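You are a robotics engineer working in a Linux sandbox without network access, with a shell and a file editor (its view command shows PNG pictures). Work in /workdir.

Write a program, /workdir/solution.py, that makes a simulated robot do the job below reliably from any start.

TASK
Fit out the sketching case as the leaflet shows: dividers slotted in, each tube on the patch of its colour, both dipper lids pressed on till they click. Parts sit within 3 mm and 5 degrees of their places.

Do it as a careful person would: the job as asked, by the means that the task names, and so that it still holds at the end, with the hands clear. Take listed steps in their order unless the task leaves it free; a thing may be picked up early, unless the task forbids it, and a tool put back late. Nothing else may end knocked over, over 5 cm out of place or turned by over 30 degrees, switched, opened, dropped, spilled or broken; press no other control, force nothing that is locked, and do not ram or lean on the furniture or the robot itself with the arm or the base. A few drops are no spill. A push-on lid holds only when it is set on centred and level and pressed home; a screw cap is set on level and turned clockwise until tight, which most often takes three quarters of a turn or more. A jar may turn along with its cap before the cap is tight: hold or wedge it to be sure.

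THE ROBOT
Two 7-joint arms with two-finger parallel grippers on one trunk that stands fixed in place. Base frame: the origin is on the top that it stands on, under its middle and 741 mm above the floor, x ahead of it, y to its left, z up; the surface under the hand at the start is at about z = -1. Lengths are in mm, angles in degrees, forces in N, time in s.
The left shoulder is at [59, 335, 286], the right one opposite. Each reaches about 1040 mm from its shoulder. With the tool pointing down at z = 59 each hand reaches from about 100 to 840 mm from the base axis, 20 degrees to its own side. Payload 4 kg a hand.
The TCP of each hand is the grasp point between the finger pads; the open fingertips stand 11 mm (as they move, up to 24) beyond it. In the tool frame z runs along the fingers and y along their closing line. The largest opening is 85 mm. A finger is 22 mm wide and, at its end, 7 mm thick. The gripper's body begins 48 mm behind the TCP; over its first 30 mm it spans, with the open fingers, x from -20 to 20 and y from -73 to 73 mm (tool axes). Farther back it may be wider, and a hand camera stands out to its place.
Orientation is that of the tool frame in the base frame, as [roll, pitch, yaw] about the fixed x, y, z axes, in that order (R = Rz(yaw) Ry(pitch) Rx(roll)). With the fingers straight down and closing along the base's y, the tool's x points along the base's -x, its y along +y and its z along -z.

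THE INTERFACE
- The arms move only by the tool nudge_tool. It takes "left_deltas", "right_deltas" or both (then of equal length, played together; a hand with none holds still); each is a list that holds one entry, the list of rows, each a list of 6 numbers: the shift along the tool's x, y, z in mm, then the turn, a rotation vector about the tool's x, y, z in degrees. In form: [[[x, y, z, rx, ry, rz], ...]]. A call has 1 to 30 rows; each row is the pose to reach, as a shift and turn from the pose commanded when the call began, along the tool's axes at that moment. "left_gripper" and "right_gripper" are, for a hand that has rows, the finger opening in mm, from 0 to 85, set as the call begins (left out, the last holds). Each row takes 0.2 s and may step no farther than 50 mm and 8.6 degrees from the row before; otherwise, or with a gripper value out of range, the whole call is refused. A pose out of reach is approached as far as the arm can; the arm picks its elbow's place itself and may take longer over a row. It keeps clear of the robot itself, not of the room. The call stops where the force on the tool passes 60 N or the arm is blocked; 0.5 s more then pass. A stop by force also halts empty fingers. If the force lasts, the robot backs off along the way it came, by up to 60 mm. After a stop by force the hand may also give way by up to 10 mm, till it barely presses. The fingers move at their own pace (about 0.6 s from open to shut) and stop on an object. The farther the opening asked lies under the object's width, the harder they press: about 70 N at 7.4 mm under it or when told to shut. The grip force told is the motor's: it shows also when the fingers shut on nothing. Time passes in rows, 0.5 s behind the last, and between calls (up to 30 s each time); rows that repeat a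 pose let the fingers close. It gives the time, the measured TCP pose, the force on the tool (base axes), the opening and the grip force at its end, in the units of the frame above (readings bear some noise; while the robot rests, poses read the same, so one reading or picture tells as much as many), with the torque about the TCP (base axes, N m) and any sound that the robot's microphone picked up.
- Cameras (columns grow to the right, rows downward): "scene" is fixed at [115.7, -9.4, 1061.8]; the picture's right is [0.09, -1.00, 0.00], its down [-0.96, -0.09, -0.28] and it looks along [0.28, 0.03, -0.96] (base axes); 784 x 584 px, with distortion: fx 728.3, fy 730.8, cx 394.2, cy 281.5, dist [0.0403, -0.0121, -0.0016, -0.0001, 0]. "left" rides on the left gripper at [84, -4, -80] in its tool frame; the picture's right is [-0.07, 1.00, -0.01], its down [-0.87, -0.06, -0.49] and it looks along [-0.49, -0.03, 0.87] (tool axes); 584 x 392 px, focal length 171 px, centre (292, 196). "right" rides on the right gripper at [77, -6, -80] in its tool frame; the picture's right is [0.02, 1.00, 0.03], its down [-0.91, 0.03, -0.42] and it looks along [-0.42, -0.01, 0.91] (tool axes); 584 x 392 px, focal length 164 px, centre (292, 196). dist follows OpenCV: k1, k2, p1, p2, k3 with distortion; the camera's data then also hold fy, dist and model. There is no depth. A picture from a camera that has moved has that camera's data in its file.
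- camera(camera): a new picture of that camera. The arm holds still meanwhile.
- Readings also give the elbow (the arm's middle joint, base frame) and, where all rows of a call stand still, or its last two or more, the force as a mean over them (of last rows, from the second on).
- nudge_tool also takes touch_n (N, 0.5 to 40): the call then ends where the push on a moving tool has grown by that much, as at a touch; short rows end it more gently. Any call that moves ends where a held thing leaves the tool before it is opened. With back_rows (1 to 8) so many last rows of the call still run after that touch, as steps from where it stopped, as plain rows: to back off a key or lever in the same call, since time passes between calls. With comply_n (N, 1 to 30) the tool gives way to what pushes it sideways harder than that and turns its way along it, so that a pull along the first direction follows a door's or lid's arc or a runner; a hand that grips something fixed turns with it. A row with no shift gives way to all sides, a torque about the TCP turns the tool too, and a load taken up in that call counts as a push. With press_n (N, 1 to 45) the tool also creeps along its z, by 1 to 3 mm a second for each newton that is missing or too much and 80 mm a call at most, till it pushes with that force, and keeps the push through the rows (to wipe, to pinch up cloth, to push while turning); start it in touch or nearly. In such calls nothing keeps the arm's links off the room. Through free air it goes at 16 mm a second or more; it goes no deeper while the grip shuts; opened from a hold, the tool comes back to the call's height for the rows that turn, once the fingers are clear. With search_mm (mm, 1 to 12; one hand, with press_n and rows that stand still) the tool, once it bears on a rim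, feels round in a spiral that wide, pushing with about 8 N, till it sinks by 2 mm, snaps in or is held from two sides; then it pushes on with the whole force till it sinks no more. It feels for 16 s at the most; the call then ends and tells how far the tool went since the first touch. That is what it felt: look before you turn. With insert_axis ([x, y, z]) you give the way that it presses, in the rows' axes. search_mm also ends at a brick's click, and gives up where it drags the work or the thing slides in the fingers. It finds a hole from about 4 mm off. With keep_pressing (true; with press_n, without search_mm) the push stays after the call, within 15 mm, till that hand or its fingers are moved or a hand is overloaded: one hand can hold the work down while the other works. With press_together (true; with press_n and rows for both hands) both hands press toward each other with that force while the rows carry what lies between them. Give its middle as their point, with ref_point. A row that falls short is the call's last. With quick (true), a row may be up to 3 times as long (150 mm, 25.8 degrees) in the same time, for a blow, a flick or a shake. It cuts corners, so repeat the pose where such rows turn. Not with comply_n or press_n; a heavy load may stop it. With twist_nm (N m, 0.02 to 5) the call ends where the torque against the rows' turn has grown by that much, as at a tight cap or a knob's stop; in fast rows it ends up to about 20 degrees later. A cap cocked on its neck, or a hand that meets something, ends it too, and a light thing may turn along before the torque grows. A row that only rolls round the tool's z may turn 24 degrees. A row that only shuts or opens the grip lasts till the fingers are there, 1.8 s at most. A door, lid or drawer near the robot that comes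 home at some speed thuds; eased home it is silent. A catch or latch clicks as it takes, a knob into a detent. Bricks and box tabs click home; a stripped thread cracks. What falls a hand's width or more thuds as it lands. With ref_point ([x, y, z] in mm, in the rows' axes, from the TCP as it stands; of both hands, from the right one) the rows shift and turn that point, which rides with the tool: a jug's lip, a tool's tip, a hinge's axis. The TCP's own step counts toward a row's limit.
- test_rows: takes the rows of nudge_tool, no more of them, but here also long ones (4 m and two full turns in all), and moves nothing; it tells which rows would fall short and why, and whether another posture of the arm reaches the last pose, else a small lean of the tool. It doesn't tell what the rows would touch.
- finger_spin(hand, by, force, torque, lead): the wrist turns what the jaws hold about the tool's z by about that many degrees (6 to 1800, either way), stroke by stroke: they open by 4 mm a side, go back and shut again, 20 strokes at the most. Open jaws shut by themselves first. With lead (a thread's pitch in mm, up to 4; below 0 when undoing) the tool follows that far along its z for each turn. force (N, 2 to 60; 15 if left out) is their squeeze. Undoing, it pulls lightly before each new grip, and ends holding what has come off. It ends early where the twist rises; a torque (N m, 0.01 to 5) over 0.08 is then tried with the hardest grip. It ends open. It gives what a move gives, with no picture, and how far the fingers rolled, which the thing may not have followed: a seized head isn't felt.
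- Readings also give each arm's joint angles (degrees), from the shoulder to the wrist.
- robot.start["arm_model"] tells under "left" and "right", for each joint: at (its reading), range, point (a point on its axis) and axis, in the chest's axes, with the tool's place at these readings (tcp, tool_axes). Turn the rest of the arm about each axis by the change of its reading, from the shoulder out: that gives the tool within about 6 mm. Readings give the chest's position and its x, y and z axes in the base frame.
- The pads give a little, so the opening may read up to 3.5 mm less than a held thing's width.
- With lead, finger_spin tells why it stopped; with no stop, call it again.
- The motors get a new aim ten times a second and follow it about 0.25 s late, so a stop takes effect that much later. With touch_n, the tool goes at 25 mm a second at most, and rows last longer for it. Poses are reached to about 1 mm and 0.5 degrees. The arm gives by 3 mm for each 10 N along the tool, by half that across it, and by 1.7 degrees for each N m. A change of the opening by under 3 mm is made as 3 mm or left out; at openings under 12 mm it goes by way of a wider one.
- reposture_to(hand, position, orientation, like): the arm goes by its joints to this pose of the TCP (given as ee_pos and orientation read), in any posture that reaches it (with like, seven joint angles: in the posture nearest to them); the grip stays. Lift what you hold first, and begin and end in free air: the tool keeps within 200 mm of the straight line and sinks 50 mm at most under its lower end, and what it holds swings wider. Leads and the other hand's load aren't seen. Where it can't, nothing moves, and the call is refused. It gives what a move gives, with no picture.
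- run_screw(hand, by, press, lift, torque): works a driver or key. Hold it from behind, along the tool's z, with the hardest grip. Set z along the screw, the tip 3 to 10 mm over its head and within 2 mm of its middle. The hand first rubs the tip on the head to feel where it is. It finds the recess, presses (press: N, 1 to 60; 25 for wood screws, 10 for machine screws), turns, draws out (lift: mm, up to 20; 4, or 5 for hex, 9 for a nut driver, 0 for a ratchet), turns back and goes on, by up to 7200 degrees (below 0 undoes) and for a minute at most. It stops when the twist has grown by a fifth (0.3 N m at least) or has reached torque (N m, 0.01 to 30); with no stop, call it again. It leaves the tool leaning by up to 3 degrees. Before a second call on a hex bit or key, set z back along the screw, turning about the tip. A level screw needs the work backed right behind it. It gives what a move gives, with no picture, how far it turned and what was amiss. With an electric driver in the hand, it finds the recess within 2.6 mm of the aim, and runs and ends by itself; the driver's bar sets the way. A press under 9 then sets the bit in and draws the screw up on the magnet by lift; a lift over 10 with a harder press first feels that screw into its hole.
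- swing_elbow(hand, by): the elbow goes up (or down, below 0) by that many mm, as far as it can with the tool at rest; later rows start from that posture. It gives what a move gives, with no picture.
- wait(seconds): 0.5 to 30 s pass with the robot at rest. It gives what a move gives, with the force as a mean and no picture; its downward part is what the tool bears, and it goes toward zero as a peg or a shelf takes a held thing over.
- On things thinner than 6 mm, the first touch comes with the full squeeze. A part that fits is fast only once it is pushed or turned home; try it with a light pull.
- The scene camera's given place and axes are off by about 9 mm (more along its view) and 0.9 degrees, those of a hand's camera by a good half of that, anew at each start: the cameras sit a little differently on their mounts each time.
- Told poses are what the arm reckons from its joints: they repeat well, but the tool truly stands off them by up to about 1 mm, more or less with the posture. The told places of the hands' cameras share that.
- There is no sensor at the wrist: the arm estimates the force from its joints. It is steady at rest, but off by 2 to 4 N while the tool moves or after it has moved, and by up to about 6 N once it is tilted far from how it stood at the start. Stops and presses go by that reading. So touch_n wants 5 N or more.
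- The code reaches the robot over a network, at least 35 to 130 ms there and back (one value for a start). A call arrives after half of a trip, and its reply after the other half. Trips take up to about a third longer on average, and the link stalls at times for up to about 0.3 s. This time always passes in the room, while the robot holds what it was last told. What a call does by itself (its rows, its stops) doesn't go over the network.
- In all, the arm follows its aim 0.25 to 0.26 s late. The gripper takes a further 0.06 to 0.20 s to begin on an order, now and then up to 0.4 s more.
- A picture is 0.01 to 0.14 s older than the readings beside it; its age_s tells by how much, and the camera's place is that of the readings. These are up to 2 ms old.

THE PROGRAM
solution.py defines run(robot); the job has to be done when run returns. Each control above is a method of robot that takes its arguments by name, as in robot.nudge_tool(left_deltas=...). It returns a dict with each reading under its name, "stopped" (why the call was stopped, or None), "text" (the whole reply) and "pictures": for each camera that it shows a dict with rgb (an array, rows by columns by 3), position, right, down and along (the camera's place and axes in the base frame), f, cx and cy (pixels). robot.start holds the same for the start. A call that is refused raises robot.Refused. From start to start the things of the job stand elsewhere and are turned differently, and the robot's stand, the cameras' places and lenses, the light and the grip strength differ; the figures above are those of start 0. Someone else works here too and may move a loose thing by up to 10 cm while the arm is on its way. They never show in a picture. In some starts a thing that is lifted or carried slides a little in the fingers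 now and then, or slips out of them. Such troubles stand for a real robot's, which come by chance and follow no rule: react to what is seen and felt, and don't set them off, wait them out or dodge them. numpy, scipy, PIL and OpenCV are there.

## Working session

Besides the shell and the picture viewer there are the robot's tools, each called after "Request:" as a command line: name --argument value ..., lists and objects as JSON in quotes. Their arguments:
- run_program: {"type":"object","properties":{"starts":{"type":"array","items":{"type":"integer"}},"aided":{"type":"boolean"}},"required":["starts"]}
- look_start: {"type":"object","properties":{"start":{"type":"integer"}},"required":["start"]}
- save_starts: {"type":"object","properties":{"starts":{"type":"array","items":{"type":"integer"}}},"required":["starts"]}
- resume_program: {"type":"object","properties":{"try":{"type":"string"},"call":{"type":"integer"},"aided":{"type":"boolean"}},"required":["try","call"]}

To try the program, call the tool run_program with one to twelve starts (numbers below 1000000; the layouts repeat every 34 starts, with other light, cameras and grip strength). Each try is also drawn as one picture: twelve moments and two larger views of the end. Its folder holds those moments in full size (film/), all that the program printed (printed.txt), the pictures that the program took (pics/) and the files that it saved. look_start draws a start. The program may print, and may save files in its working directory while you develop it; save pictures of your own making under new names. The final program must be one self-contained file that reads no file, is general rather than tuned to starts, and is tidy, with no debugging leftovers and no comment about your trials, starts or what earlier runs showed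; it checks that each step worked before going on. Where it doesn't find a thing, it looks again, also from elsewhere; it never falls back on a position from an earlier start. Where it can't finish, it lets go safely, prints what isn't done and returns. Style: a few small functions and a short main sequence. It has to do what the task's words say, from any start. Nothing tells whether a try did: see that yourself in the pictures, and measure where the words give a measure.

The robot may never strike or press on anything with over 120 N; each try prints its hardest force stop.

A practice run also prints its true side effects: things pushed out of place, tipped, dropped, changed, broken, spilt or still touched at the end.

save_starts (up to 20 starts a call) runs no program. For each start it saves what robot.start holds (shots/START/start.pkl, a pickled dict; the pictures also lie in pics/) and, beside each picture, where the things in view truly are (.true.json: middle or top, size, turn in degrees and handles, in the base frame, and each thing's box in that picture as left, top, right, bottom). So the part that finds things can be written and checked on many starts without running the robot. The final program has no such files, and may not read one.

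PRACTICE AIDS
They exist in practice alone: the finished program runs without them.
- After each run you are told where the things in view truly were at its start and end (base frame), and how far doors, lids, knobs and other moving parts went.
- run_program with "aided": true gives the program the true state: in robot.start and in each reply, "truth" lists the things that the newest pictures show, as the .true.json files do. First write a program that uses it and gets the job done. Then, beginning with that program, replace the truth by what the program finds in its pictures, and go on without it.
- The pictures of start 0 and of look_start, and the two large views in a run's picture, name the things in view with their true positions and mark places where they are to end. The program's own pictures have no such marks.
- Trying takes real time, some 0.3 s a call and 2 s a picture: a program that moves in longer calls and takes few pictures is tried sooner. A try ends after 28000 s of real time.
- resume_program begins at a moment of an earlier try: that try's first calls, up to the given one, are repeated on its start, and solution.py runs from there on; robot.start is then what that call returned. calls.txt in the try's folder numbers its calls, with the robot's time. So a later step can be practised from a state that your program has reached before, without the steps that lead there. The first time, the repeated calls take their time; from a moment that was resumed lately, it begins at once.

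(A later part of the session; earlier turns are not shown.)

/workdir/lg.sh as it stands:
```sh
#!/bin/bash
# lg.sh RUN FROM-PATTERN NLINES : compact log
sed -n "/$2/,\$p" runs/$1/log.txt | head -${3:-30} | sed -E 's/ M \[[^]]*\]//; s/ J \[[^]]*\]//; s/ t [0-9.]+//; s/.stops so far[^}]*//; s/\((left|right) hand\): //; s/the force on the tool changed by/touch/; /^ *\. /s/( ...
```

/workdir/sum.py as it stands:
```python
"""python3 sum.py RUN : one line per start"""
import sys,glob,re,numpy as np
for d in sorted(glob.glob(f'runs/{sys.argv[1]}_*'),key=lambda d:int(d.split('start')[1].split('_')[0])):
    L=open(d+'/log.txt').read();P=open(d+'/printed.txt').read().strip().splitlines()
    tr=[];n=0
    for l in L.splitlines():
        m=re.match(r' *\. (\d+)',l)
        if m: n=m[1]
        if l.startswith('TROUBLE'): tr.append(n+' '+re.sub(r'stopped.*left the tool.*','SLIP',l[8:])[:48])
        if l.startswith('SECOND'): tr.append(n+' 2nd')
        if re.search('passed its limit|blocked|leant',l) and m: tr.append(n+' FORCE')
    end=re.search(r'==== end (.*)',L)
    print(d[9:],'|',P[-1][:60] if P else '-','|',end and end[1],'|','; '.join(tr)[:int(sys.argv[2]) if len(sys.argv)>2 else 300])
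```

Request:
run_program --starts '[0,4,6,7,9,11]' --aided true

```text
start 0: the program ran to its end; ended at 1756 s after 750 calls; force stops 0; side effects: sketch kit board was pushed out of place; picture: runs/023_start0/film.png
truly, at the start (base frame, mm): long divider middle [443.0, 167.0, 27.0], turned 171.0 degrees; long divider middle [451.0, 210.0, 30.0], turned 174.0 degrees; short divider middle [440.0, 247.0, 30.0], turned 168.0 degrees; short divider middle [458.0, 289.0, 30.0], turned -6.0 degrees; short divider middle [462.0, 328.0, 30.0], turned 174.0 degrees; short divider middle [466.0, 367.0, 30.0], turned 174.0 degrees; yellow gouache tube middle [287.0, -294.0, 23.0], turned 1.0 degrees; red gouache tube middle [422.0, -315.0, 23.0], turned 171.0 degrees; blue gouache tube middle [341.0, -329.0, 23.0], turned -169.0 degrees; green gouache tube middle [513.0, -319.0, 23.0], turned -27.0 degrees; white gouache tube middle [177.0, -333.0, 23.0], turned -176.0 degrees; water dipper middle [254.0, -205.0, 27.0], turned -156.0 degrees; travel brush middle [309.0, 310.0, 25.0], turned 84.0 degrees; water dipper middle [561.0, -317.0, 15.0], turned -170.0 degrees; travel brush middle [260.0, 315.0, 25.0], turned 84.0 degrees; round sponge middle [478.0, -249.0, 24.0]
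truly, at the end (base frame, mm): long divider middle [436.0, -88.0, 28.0], turned 75.0 degrees; long divider middle [385.0, -74.0, 28.0], turned 75.0 degrees; short divider middle [439.0, -170.0, 28.0], turned -15.0 degrees; short divider middle [481.0, -18.0, 28.0], turned -15.0 degrees; short divider middle [453.0, -119.0, 28.0], turned -15.0 degrees; short divider middle [467.0, -69.0, 28.0], turned -15.0 degrees; yellow gouache tube middle [172.0, 30.0, 12.0], turned 176.0 degrees; red gouache tube middle [402.0, -403.0, 23.0], turned 162.0 degrees; blue gouache tube middle [320.0, -403.0, 23.0], turned -178.0 degrees; green gouache tube middle [494.0, -422.0, 23.0], turned -36.0 degrees; white gouache tube middle [209.0, 66.0, 12.0], turned -141.0 degrees; water dipper middle [254.0, -267.0, 27.0], turned -166.0 degrees; travel brush middle [384.0, 234.0, 22.0], turned 87.0 degrees; water dipper middle [569.0, -322.0, 15.0], turned -166.0 degrees; travel brush middle [336.0, 246.0, 22.0], turned 87.0 degrees; round sponge middle [469.0, -346.0, 24.0]
be: the arm has no free way there
yellow tube: the arm has no free way there
yellow tube: the arm has no free way there
yellow tube: the arm has no free way there
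yellow tube: the arm has no free way there
yellow tube: the arm has no free way there
dipper: the arm has no free way there
dipper: the arm has no free way there
dipper: the arm has no free way there
dipper: the arm has no free way there
dipper: the arm has no free way there
dipper: the arm has no free way there
dipper: the arm has no free way there
dipper: the arm has no free way there
dipper: the arm has no free way there
dipper: the arm has no free way there
dipper: the arm has no free way there
dipper: the arm has no free way there
dipper: the arm has no free way there
dipper: the arm has no free way there
dipper: the arm has no free way there
dipper: the arm has no free way there
soap: the arm has no free way there
soap: the arm has no free way there
soap: the arm has no free way there
soap: the arm has no free way there
soap: the arm has no free way there
soap: the arm has no free way there
soap: the arm has no free way there
soap: the arm has no free way there
tape: the arm has no free way there
tape: the arm has no free way there
tape: the arm has no free way there
tape: the arm has no free way there
tape: the arm has no free way there
tape: the arm has no free way there
tape: the arm has no free way there
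tape: the arm has no free way there
sponge: the arm has no free way there
sponge: the arm has no free way there
sponge: the arm has no free way there
sponge: the arm has no free way there
sponge: the arm has no free way there
sponge: the arm has no free way there
sponge: the arm has no free way there
sponge: the arm has no free way there
brush: the arm has no free way there
brush: the arm has no free way there
brush: the arm has no free way there
brush: the arm has no free way there
brush: the arm has no free way there
brush: the arm has no free way there
brush: the arm has no free way there
brush: the arm has no free way there
brush: the arm has no free way there
brush: the arm has no free way there
brush: the arm has no free way there
brush: the arm has no free way there
brush: the arm has no free way there
brush: the arm has no free way there
brush: the arm has no free way there
brush: the arm has no free way there
Cannot go on: the arm has no free way there
Not done: white tube, green tube, blue tube, red tube, yellow tube, dipper, dipper, lid, lid, soap, tape, sponge, brush, brush

start 4: the program ran to its end; ended at 1369 s after 929 calls; force stops 0; side effects: none; picture: runs/023_start4/film.png
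truly, at the start (base frame, mm): long divider middle [534.0, 226.0, 25.0], turned 4.0 degrees; long divider middle [531.0, 261.0, 25.0], turned -176.0 degrees; short divider middle [528.0, 301.0, 25.0], turned -176.0 degrees; short divider middle [525.0, 339.0, 25.0], turned -176.0 degrees; short divider middle [522.0, 378.0, 25.0], turned -176.0 degrees; short divider middle [520.0, 417.0, 25.0], turned 4.0 degrees; yellow gouache tube middle [667.0, -252.0, 18.0], turned -26.0 degrees; red gouache tube middle [519.0, -274.0, 18.0], turned 135.0 degrees; blue gouache tube middle [312.0, -18.0, 7.0], turned 2.0 degrees; green gouache tube middle [600.0, -267.0, 18.0], turned -49.0 degrees; white gouache tube middle [454.0, -287.0, 18.0], turned 143.0 degrees; water dipper middle [511.0, -188.0, 22.0], turned -112.0 degrees; travel brush middle [377.0, 335.0, 20.0], turned 94.0 degrees; water dipper middle [669.0, -103.0, 22.0], turned -156.0 degrees; travel brush middle [329.0, 325.0, 20.0], turned 94.0 degrees; round sponge middle [572.0, -138.0, 19.0]
truly, at the end (base frame, mm): long divider middle [520.0, 54.0, 23.0], turned -86.0 degrees; long divider middle [467.0, 51.0, 23.0], turned -86.0 degrees; short divider middle [550.0, -22.0, 23.0], turned 4.0 degrees; short divider middle [545.0, 30.0, 23.0], turned 4.0 degrees; short divider middle [542.0, 81.0, 23.0], turned 4.0 degrees; short divider middle [539.0, 134.0, 23.0], turned 4.0 degrees; yellow gouache tube middle [566.0, 161.0, 24.0], turned -85.0 degrees; red gouache tube middle [569.0, 110.0, 24.0], turned -86.0 degrees; blue gouache tube middle [572.0, 57.0, 24.0], turned -83.0 degrees; green gouache tube middle [577.0, 6.0, 24.0], turned -85.0 degrees; white gouache tube middle [580.0, -45.0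, 24.0], turned -86.0 degrees; water dipper middle [490.0, 103.0, 27.0], turned -98.0 degrees; travel brush middle [448.0, 49.0, 31.0], turned -86.0 degrees; water dipper middle [487.0, 155.0, 27.0], turned -160.0 degrees; travel brush middle [428.0, 48.0, 31.0], turned -86.0 degrees; round sponge middle [493.0, 52.0, 25.0]
tape: it is not in the fingers
The case is fitted out.

start 6: the program ran to its end; ended at 1654 s after 956 calls; force stops 0; side effects: none; picture: runs/023_start6/film.png
truly, at the start (base frame, mm): long divider middle [505.0, 152.0, 23.0], turned 174.0 degrees; long divider middle [509.0, 197.0, 20.0], turned 178.0 degrees; short divider middle [513.0, 231.0, 23.0], turned 174.0 degrees; short divider middle [517.0, 272.0, 23.0], turned -6.0 degrees; short divider middle [522.0, 312.0, 23.0], turned 174.0 degrees; short divider middle [526.0, 352.0, 23.0], turned -6.0 degrees; yellow gouache tube middle [574.0, -341.0, 16.0], turned 21.0 degrees; red gouache tube middle [387.0, -346.0, 16.0], turned 154.0 degrees; blue gouache tube middle [256.0, -328.0, 16.0], turned 174.0 degrees; green gouache tube middle [342.0, -319.0, 16.0], turned -26.0 degrees; white gouache tube middle [482.0, -385.0, 16.0], turned 166.0 degrees; water dipper middle [239.0, -5.0, 15.0], turned -35.0 degrees; travel brush middle [363.0, 295.0, 18.0], turned 84.0 degrees; water dipper middle [282.0, -247.0, 20.0], turned 70.0 degrees; travel brush middle [312.0, 300.0, 18.0], turned 84.0 degrees; round sponge middle [202.0, -369.0, 12.0]
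truly, at the end (base frame, mm): long divider middle [457.0, -23.0, 21.0], turned -96.0 degrees; long divider middle [402.0, -17.0, 21.0], turned -96.0 degrees; short divider middle [474.0, -107.0, 21.0], turned -6.0 degrees; short divider middle [480.0, -52.0, 21.0], turned -6.0 degrees; short divider middle [485.0, 1.0, 21.0], turned -6.0 degrees; short divider middle [491.0, 55.0, 21.0], turned -6.0 degrees; yellow gouache tube middle [525.0, 80.0, 22.0], turned -94.0 degrees; red gouache tube middle [519.0, 24.0, 22.0], turned -94.0 degrees; blue gouache tube middle [514.0, -29.0, 22.0], turned -96.0 degrees; green gouache tube middle [507.0, -82.0, 22.0], turned -94.0 degrees; white gouache tube middle [502.0, -136.0, 22.0], turned -98.0 degrees; water dipper middle [438.0, 36.0, 26.0], turned -34.0 degrees; travel brush middle [383.0, -12.0, 30.0], turned -96.0 degrees; water dipper middle [442.0, 88.0, 26.0], turned 69.0 degrees; travel brush middle [361.0, -11.0, 30.0], turned -96.0 degrees; round sponge middle [432.0, -18.0, 23.0]
green tube: it is no longer there
lid: it does not sit as it should
sponge: it needs a better grip
The case is fitted out.

start 7: the program ran to its end; ended at 2713 s after 1683 calls; force stops 0; side effects: none; picture: runs/023_start7/film.png
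truly, at the start (base frame, mm): long divider middle [522.0, 193.0, 26.0], turned -4.0 degrees; long divider middle [525.0, 229.0, 26.0], turned 176.0 degrees; short divider middle [527.0, 269.0, 26.0], turned -4.0 degrees; short divider middle [522.0, 308.0, 26.0], turned 176.0 degrees; short divider middle [533.0, 347.0, 26.0], turned -4.0 degrees; short divider middle [535.0, 386.0, 26.0], turned 176.0 degrees; yellow gouache tube middle [362.0, -306.0, 19.0], turned 164.0 degrees; red gouache tube middle [607.0, -387.0, 8.0], turned -74.0 degrees; blue gouache tube middle [246.0, -318.0, 14.0], turned -30.0 degrees; green gouache tube middle [422.0, -254.0, 19.0], turned -4.0 degrees; white gouache tube middle [533.0, -302.0, 19.0], turned -111.0 degrees; water dipper middle [473.0, -160.0, 22.0], turned 36.0 degrees; travel brush middle [382.0, 325.0, 20.0], turned 86.0 degrees; water dipper middle [310.0, -205.0, 22.0], turned 114.0 degrees; travel brush middle [332.0, 329.0, 21.0], turned -94.0 degrees; round sponge middle [520.0, -227.0, 20.0]
truly, at the end (base frame, mm): long divider middle [487.0, 28.0, 24.0], turned -95.0 degrees; long divider middle [433.0, 32.0, 24.0], turned 85.0 degrees; short divider middle [504.0, -53.0, 24.0], turned -5.0 degrees; short divider middle [509.0, 0.0, 24.0], turned -5.0 degrees; short divider middle [206.0, 104.0, -3.0], turned -72.0 degrees; short divider middle [536.0, 387.0, 26.0], turned 176.0 degrees; yellow gouache tube middle [549.0, 127.0, 25.0], turned -98.0 degrees; red gouache tube middle [544.0, 73.0, 25.0], turned -93.0 degrees; blue gouache tube middle [540.0, 24.0, 25.0], turned -97.0 degrees; green gouache tube middle [535.0, -31.0, 25.0], turned -94.0 degrees; white gouache tube middle [531.0, -80.0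, 25.0], turned -97.0 degrees; water dipper middle [468.0, 133.0, 28.0], turned 82.0 degrees; travel brush middle [414.0, 35.0, 32.0], turned -95.0 degrees; water dipper middle [465.0, 83.0, 28.0], turned 113.0 degrees; travel brush middle [393.0, 36.0, 32.0], turned -95.0 degrees; round sponge middle [461.0, 30.0, 26.0]
short divider: the fingers met something
short divider: it needs a better grip
short divider: neither hand can take it
short divider: neither hand can take it
short divider: neither hand can take it
short divider: neither hand can take it
short divider: neither hand can take it
short divider: neither hand can take it
white tube: it needs a better grip
yellow tube: it needs a better grip
yellow tube: it needs a better grip
lid: it does not sit as it should
lid: it does not sit as it should
lid: it does not go down into its seat
lid: it does not sit as it should
lid: it needs a better grip
lid: it does not sit as it should
lid: it does not go down into its seat
Not done: short divider

start 9: the program ran to its end; ended at 1670 s after 1046 calls; force stops 0; side effects: none; picture: runs/023_start9/film.png
truly, at the start (base frame, mm): long divider middle [496.0, 198.0, 25.0], turned 2.0 degrees; long divider middle [495.0, 234.0, 25.0], turned -178.0 degrees; short divider middle [493.0, 274.0, 25.0], turned -178.0 degrees; short divider middle [484.0, 305.0, 25.0], turned -172.0 degrees; short divider middle [491.0, 351.0, 25.0], turned 2.0 degrees; short divider middle [489.0, 390.0, 25.0], turned 2.0 degrees; yellow gouache tube middle [467.0, -321.0, 18.0], turned 157.0 degrees; red gouache tube middle [536.0, -293.0, 18.0], turned -5.0 degrees; blue gouache tube middle [277.0, -335.0, 8.0], turned 8.0 degrees; green gouache tube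 middle [629.0, -299.0, 18.0], turned -15.0 degrees; white gouache tube middle [409.0, -294.0, 18.0], turned 156.0 degrees; water dipper middle [642.0, -193.0, 21.0], turned -70.0 degrees; travel brush middle [343.0, 314.0, 19.0], turned 92.0 degrees; water dipper middle [541.0, -196.0, 21.0], turned 59.0 degrees; travel brush middle [294.0, 312.0, 19.0], turned 92.0 degrees; round sponge middle [485.0, -209.0, 19.0]
truly, at the end (base frame, mm): long divider middle [464.0, 27.0, 23.0], turned -88.0 degrees; long divider middle [411.0, 25.0, 23.0], turned 92.0 degrees; short divider middle [490.0, -50.0, 23.0], turned 2.0 degrees; short divider middle [489.0, 2.0, 23.0], turned 3.0 degrees; short divider middle [487.0, 54.0, 23.0], turned 3.0 degrees; short divider middle [485.0, 105.0, 23.0], turned 3.0 degrees; yellow gouache tube middle [513.0, 133.0, 24.0], turned -83.0 degrees; red gouache tube middle [514.0, 82.0, 24.0], turned -83.0 degrees; blue gouache tube middle [516.0, 30.0, 24.0], turned -90.0 degrees; green gouache tube middle [519.0, -22.0, 24.0], turned -84.0 degrees; white gouache tube middle [520.0, -74.0, 24.0], turned -85.0 degrees; water dipper middle [435.0, 78.0, 27.0], turned -64.0 degrees; travel brush middle [392.0, 26.0, 30.0], turned -88.0 degrees; water dipper middle [433.0, 131.0, 27.0], turned 122.0 degrees; travel brush middle [371.0, 24.0, 31.0], turned -88.0 degrees; round sponge middle [437.0, 26.0, 25.0]
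blue tube: it needs a better grip
red tube: it needs a better grip
dipper: stopped in row 4 (right hand): the held thing left
The case is fitted out.

start 11: the program ran to its end; ended at 1469 s after 839 calls; force stops 0; side effects: none; picture: runs/023_start11/film.png
truly, at the start (base frame, mm): long divider middle [369.0, 231.0, 30.0], turned -176.0 degrees; long divider middle [366.0, 267.0, 30.0], turned -176.0 degrees; short divider middle [363.0, 307.0, 30.0], turned 4.0 degrees; short divider middle [360.0, 347.0, 30.0], turned -176.0 degrees; short divider middle [357.0, 386.0, 30.0], turned -176.0 degrees; short divider middle [354.0, 425.0, 30.0], turned -176.0 degrees; yellow gouache tube middle [286.0, -273.0, 23.0], turned 173.0 degrees; red gouache tube middle [509.0, -286.0, 23.0], turned -122.0 degrees; blue gouache tube middle [208.0, -316.0, 23.0], turned -170.0 degrees; green gouache tube middle [397.0, -351.0, 12.0], turned 99.0 degrees; white gouache tube middle [376.0, -257.0, 23.0], turned 133.0 degrees; water dipper middle [166.0, -71.0, 27.0], turned -6.0 degrees; travel brush middle [209.0, 342.0, 25.0], turned -86.0 degrees; water dipper middle [501.0, -167.0, 27.0], turned -91.0 degrees; travel brush middle [159.0, 338.0, 25.0], turned 94.0 degrees; round sponge middle [433.0, -180.0, 24.0]
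truly, at the end (base frame, mm): long divider middle [355.0, 55.0, 28.0], turned -86.0 degrees; long divider middle [301.0, 51.0, 28.0], turned -86.0 degrees; short divider middle [384.0, -21.0, 28.0], turned 4.0 degrees; short divider middle [381.0, 31.0, 28.0], turned 4.0 degrees; short divider middle [377.0, 84.0, 28.0], turned 4.0 degrees; short divider middle [373.0, 135.0, 28.0], turned 4.0 degrees; yellow gouache tube middle [400.0, 166.0, 29.0], turned -87.0 degrees; red gouache tube middle [404.0, 113.0, 29.0], turned -84.0 degrees; blue gouache tube middle [408.0, 60.0, 29.0], turned -87.0 degrees; green gouache tube middle [413.0, 8.0, 29.0], turned -85.0 degrees; white gouache tube middle [417.0, -45.0, 29.0], turned -83.0 degrees; water dipper middle [319.0, 158.0, 33.0], turned -5.0 degrees; travel brush middle [282.0, 50.0, 36.0], turned -86.0 degrees; water dipper middle [324.0, 107.0, 33.0], turned -63.0 degrees; travel brush middle [261.0, 49.0, 36.0], turned -86.0 degrees; round sponge middle [328.0, 54.0, 30.0]
red tube: it needs a better grip
tape: it is no longer there
The case is fitted out.
```

```bash
cd /workdir && python3 sum.py 023 260; ./lg.sh 023_start0 "==== white tube" 90 150 | grep -v -E "picture|^truehold" | sed -n '9,62p'
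```

```text
start0 | Not done: white tube, green tube, blue tube, red tube, yello | None | 147 2nd; 178 short divider it is no longer there; 226 short divider it is no longer there; 283 short divider it is no longer there; 325 short divider the fingers shut on something else; 406 white tube it is no longer there; 471 2nd; 471 white tube it needs a b
start4 | The case is fitted out. | call 929 cpu 186.44 MB 324 | 602 2nd; 784 tape it is not in the fingers
start6 | The case is fitted out. | call 956 cpu 387.82 MB 320 | 273 green tube it is no longer there; 567 2nd; 593 lid it does not sit as it should; 776 2nd; 776 sponge it needs a better grip; 782 2nd
start7 | Not done: short divider | call 1683 cpu 509.83 MB 341 | 210 short divider the fingers met something; 240 short divider it needs a better grip; 260 short divider neither hand can take it; 262 short divider neither hand can take it; 264 short divider neither hand can take it; 266 short divider neither hand can take i
start9 | The case is fitted out. | call 1046 cpu 290.79 MB 320 | 190 2nd; 214 2nd; 378 blue tube it needs a better grip; 494 red tube it needs a better grip; 699 dipper SLIP
start11 | The case is fitted out. | call 839 cpu 270.11 MB 395 | 376 red tube it needs a better grip; 696 tape it is no longer there
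TROUBLE white tube it is no longer there
 . 407 r [-150.3 -394.1 84.7] az -83.7 [-5.5 24.1] F [-0.1 -1. -0.6] w 30.7 0.1  
==== retry call 407 cpu 242.42 MB 317
 . 408 r [ 0.4 -500.3 339.8] az -0.0 [0.2 0.1] F [ 0.3 0.1 -0.9] w 30.7 0.1  
changes [ 20. 11. 154. 10. 18. 12. 10. 14. 14. 19. 10.]
 . 411 r [ 0.4 -500.2 339.5] az -0.0 [0.2 0.1] F [ 0.3 0.1 -0.6] w 85.2 0.2  
 . 412 r [ -36.1 -510.3 94.0] az 53.6 [0.1 0.0] F [ 0.8 -1.8 1.9] w 85.2 0.0  
 . 414 r [ -48.3 -390.4 93.8] az 53.9 [-0.2 0.0] F [ 0.6 -1.7 -0.5] w 85.2 0.0  
 . 416 r [ 61.0 -379.7 93.8] az 53.9 [-0.1 0.2] F [-0.1 0.3 -0.3] w 85.2 0.1  
examined [ 41.5 -405. -6. ] [413, 415, 417] white tube [ 43. -406. 0.7] yaw -102.9 tilt [ 129.7 -112.8] support 0.25 true [-245. 23. 6.] tilt 7
 . 418 r [ 61.2 -379.8 94.0] az 53.9 [-0.0 0.0] F [-0.1 0.4 -0.2] w 85.2 0.1  
 . 419 r [-153.8 -492.9 132.8] az 54.9 [ 0.0 -0.0] F [ 0.4 -1.4 -1.1] w 85.2 0.1  
 . 421 r [ -93.2 -353.3 132.9] az 155.2 [-0. 0.] F [ 1.9 -0.9 -0.7] w 85.2 0.0  
 . 423 r [ -56.3 -362.2 132.5] az 55.2 [-0.0 0.0] F [-0.8 0.2 -0.1] w 85.2 0.1  
 . 425 r [ -44.2 -481.6 133.0] az 55.2 [0. 0.] F [0.9 1.2 0.3] w 85.2 0.1  
examined [ -77. -387. 33.] [420, 422, 424, 426] white tube [ -90.9 -378.1 1.2] yaw 85.8 tilt [-126. -112.2] support 0.34 true [-115. -19. 5.] tilt 7
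 . 427 r [ -44.2 -481.6 133.1] az 55.2 [-0.0 0.0] F [0.8 0.9 0.6] w 85.2 0.1  
 . 428 r [ -45.2 -481.3 222.9] az 55.2 [-0.1 -0.0] F [-0.2 -0.7 -1.4] w 85.2 0.0  
 . 429 r [ 95.9 -439.4 222.9] az 95.3 [-0.1 -0.0] F [-1.3 -1. 0.7] w 85.2 0.1  
 . 430 r [ 96.7 -439.6 132.8] az 95.3 [-0.2 -0.0] F [0. 0. 1.1] w 85.2 0.1  
 . 432 r [ 59.2 -316.1 132.9] az 65.4 [-0.0 0.2] F [ 1. -1.1 -0.2] w 85.2 0.1  
 . 434 r [ 169.2 -305.3 132.3] az 65.4 [0.0 0.0] F [-0.5 -0.7 0.1] w 85.2 0.0  
 . 436 r [ 205.9 -428.5 133.4] az 95.5 [0.1 0.1] F [-0.1 -0.2 -1.5] w 85.2 0.1  
examined [ 140.5 -325.5 33. ] [431, 433, 435, 437] white tube [ 132.9 -332.3 45.3] yaw 75.7 tilt [29.9 97.4] support 0.02 true [-342. -42. -39.] tilt 
 . 438 r [ 205.6 -428.8 132.9] az 95.5 [0.1 0.1] F [-0.5 -0.3 -1. ] w 85.2 0.1  
 . 439 r [ -92.0 -305.0 101.7] az 164.6 [ 0.1 -0.0] F [-0.2 0.6 1. ] w 85.2 0.2  
 . 441 r [ -99.4 -451.8 100.8] az 124.8 [-0.0 0.0] F [-0.6 1.5 -0.5] w 85.2 0.1  
 . 443 r [ 0.1 -499.5 340.2] az 0.1 [-0.1 0.1] F [ 1. -0.3 -0.6] w 85.2 0.0  
 . 444 l [ 0.3 325.0 339.8] az -0.2 [-0.2 -0.1] F [ 2.3 -1.5 0.7] w 85.2 0.0  
 . 445 l [-105.8 -257.5 100.6] az -134.3 [ 0.3 -0.0] F [2.5 1.5 0.3] w 85.2 0.1  
 . 447 l [-115.7 -364.1 102.0] az -104.1 [0.1 0.1] F [-0.1 -0.6 0.1] w 85.2 0.1  
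examined [-188.39 -357.34 1.34] [446, 448] white tube [-195.6 -368.8 -3.9] yaw 110.9 tilt [ 0.7 -63.9] support 0.20 true [-11. -38. 10.] tilt 7
 . 449 l [ 0.1 325.3 340.2] az 0.1 [-0.1 0.1] F [-0.5 0.8 -1.8] w 85.2 0.1  
plan right 63.83 46.79 tilt 38.66
 . 450 r [ 0. -499.5 340.1] az 0.2 [-0.1 0.1] F [ 0.8 -0.4 -0.6] w 47.1 0.1  
 . 451 r [ -33.3 -428.3 85.3] az 80.6 [0.1 0.1] F [ 0.8 -0.2 -1.1] w 47.1 0.1  
 . 453 r [-156.3 -463.3 100.0] az 80.5 [38.2 4.5] F [ 0.6 -1. -2. ] w 47.1 0.0  
 . 455 r [ -85.8 -434.1 74.5] az 80.5 [38.2 4.8] F [-0.7 -1.2 -0.6] w 47.1 0.1  
seen white tube [ -91.2 -377.6 2.8] yaw 85.7 tilt [-168.6 13.8] support 0.31 moved [ 0.75 -0.57 -1.48 -8.14 2.99 -0.13] [0.31 0.28] last 0.4 3
 . 457 r [ -90.1 -425.8 165.1] az -3.7 [31.9 1.7] F [-0.3 -1. -2.8] w 47.1 0.0  
 . 458 r [ -94.4 -419.7 74.3] az -94.1 [25.8 -1.8] F [ 1.3 0.8 -0.5] w 47.1 0.1  
 . 459 r [ -94.0 -410.7 50.4] az -94.6 [25.8 -2.0] F [ 0.6 -0.1 -0.9] w 47.1 0.0  
 . 460 r [ -93.0 -396.0 18.7] az -94.6 [25.8 -2.0] F [-0.2 -0.7 0.4] w 47.1 0.1  
 . 461 r [ -92.0 -396.8 20.3] az -94.1 [25.8 -1.9] F [-0.5 -0.1 6.1] w 31.3 33.3  
gripped white tube 0.51 33.3
 . 462 r [ -92.3 -396.2 30.4] az -94.1 [25.7 -1.9] F [-0.3 0.6 -2. ] w 31.3 32.9  
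 . 463 r [ -92.8 -396.2 82.3] az -94.0 [25.7 -1.9 ] F [ 0.3 0.6 -1.5] w 31.3 33.3  
hold [ 0.13 -0.08 -0.03 0.01 0.2 0.01] 0.16 slid [-2.52 0.16 -3. 0.02 9.03 0. ] 0.3 w 0.51 33.3
 . 465 r [ -92.1 -395.7 142.6] az -94.1 [25.5 -1.9] F [ 0.9 0.2 -0.1] w 31.3 32.6  
hold [-0.03 -0.07 -0.06 -0. 0.08 0.02] 0.15 slid [-3.12 0.22 -2.72 0.02 9.32 -0.04] 0.3 w 0.51 32.6
 . 467 l [ -42.8 -270.2 253.4] az 65.4 [-49.9 22.5 ] F [-1. -2. -1.4] w 85.2 0.1  
 . 469 l [ -24.3 -278.9 253.3] az 55.8 [-45.7 30.9] F [-1.7 -3.1 -0.9] w 85.2 0.1  
```

```bash
cd /workdir && ls && wc -l src/*.py && python3 sum.py 023 300
```

```text
boards.pkl
build.py
cal0.pkl
cal1.pkl
cal2.pkl
coarse.pkl
ed.py
exp
found.pkl
found2.pkl
geo.py
lg.sh
lib.py
mkdrops.py
mkresume.py
mont.py
p1.py
p2.py
p3.py
p4.py
p5.py
pics
runs
seatdata.py
shots
show.py
sight.pkl
solution.py
src
src_014
src_018
src_022
start0
sum.py
t1.py
t10.py
t11.py
t12.py
t13.py
t14.py
t15.py
t16.py
t17.py
t18.py
t19.py
t2.py
t20.py
t21.py
t22.py
t23.py
t24.py
t25.py
t26.py
t27.py
t28.py
t29.py
t3.py
t30.py
t31.py
t32.py
t33.py
t34.py
t4.py
t5.py
t6.py
t7.py
t8.py
t9.py
t_cal.py
t_coarse.py
t_ortho.py
t_show.py
tab.py
v
   155 src/a_geometry.py
   190 src/b_vision.py
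    46 src/b_zdebug.py
   191 src/c_parts.py
   120 src/collect.py
   197 src/d_search.py
   228 src/e_arm.py
    68 src/explib.py
   210 src/f_bench.py
   187 src/g_planning.py
   246 src/h_handling.py
   206 src/i_job.py
     7 src/z_debug.py
  2051 total
start0 | Not done: white tube, green tube, blue tube, red tube, yello | None | 147 2nd; 178 short divider it is no longer there; 226 short divider it is no longer there; 283 short divider it is no longer there; 325 short divider the fingers shut on something else; 406 white tube it is no longer there; 471 2nd; 471 white tube it needs a better grip; 479 2nd; 565 white tube the 
start4 | The case is fitted out. | call 929 cpu 186.44 MB 324 | 602 2nd; 784 tape it is not in the fingers
start6 | The case is fitted out. | call 956 cpu 387.82 MB 320 | 273 green tube it is no longer there; 567 2nd; 593 lid it does not sit as it should; 776 2nd; 776 sponge it needs a better grip; 782 2nd
start7 | Not done: short divider | call 1683 cpu 509.83 MB 341 | 210 short divider the fingers met something; 240 short divider it needs a better grip; 260 short divider neither hand can take it; 262 short divider neither hand can take it; 264 short divider neither hand can take it; 266 short divider neither hand can take it; 268 short divider neither hand can ta
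start9 | The case is fitted out. | call 1046 cpu 290.79 MB 320 | 190 2nd; 214 2nd; 378 blue tube it needs a better grip; 494 red tube it needs a better grip; 699 dipper SLIP
start11 | The case is fitted out. | call 839 cpu 270.11 MB 395 | 376 red tube it needs a better grip; 696 tape it is no longer there
```

```bash
cd /workdir && cat lg.sh && ls tries | tail -12
```

```text
#!/bin/bash
# lg.sh RUN FROM-PATTERN NLINES : compact log
sed -n "/$2/,\$p" runs/$1/log.txt | head -${3:-30} | sed -E 's/ M \[[^]]*\]//; s/ J \[[^]]*\]//; s/ t [0-9.]+//; s/.stops so far[^}]*//; s/\((left|right) hand\): //; s/the force on the tool changed by/touch/; /^ *\. /s/([0-9]\.[0-9])[0-9]/\1/g' | cut -c1-${4:-170}ls: cannot access 'tries': No such file or directory
```

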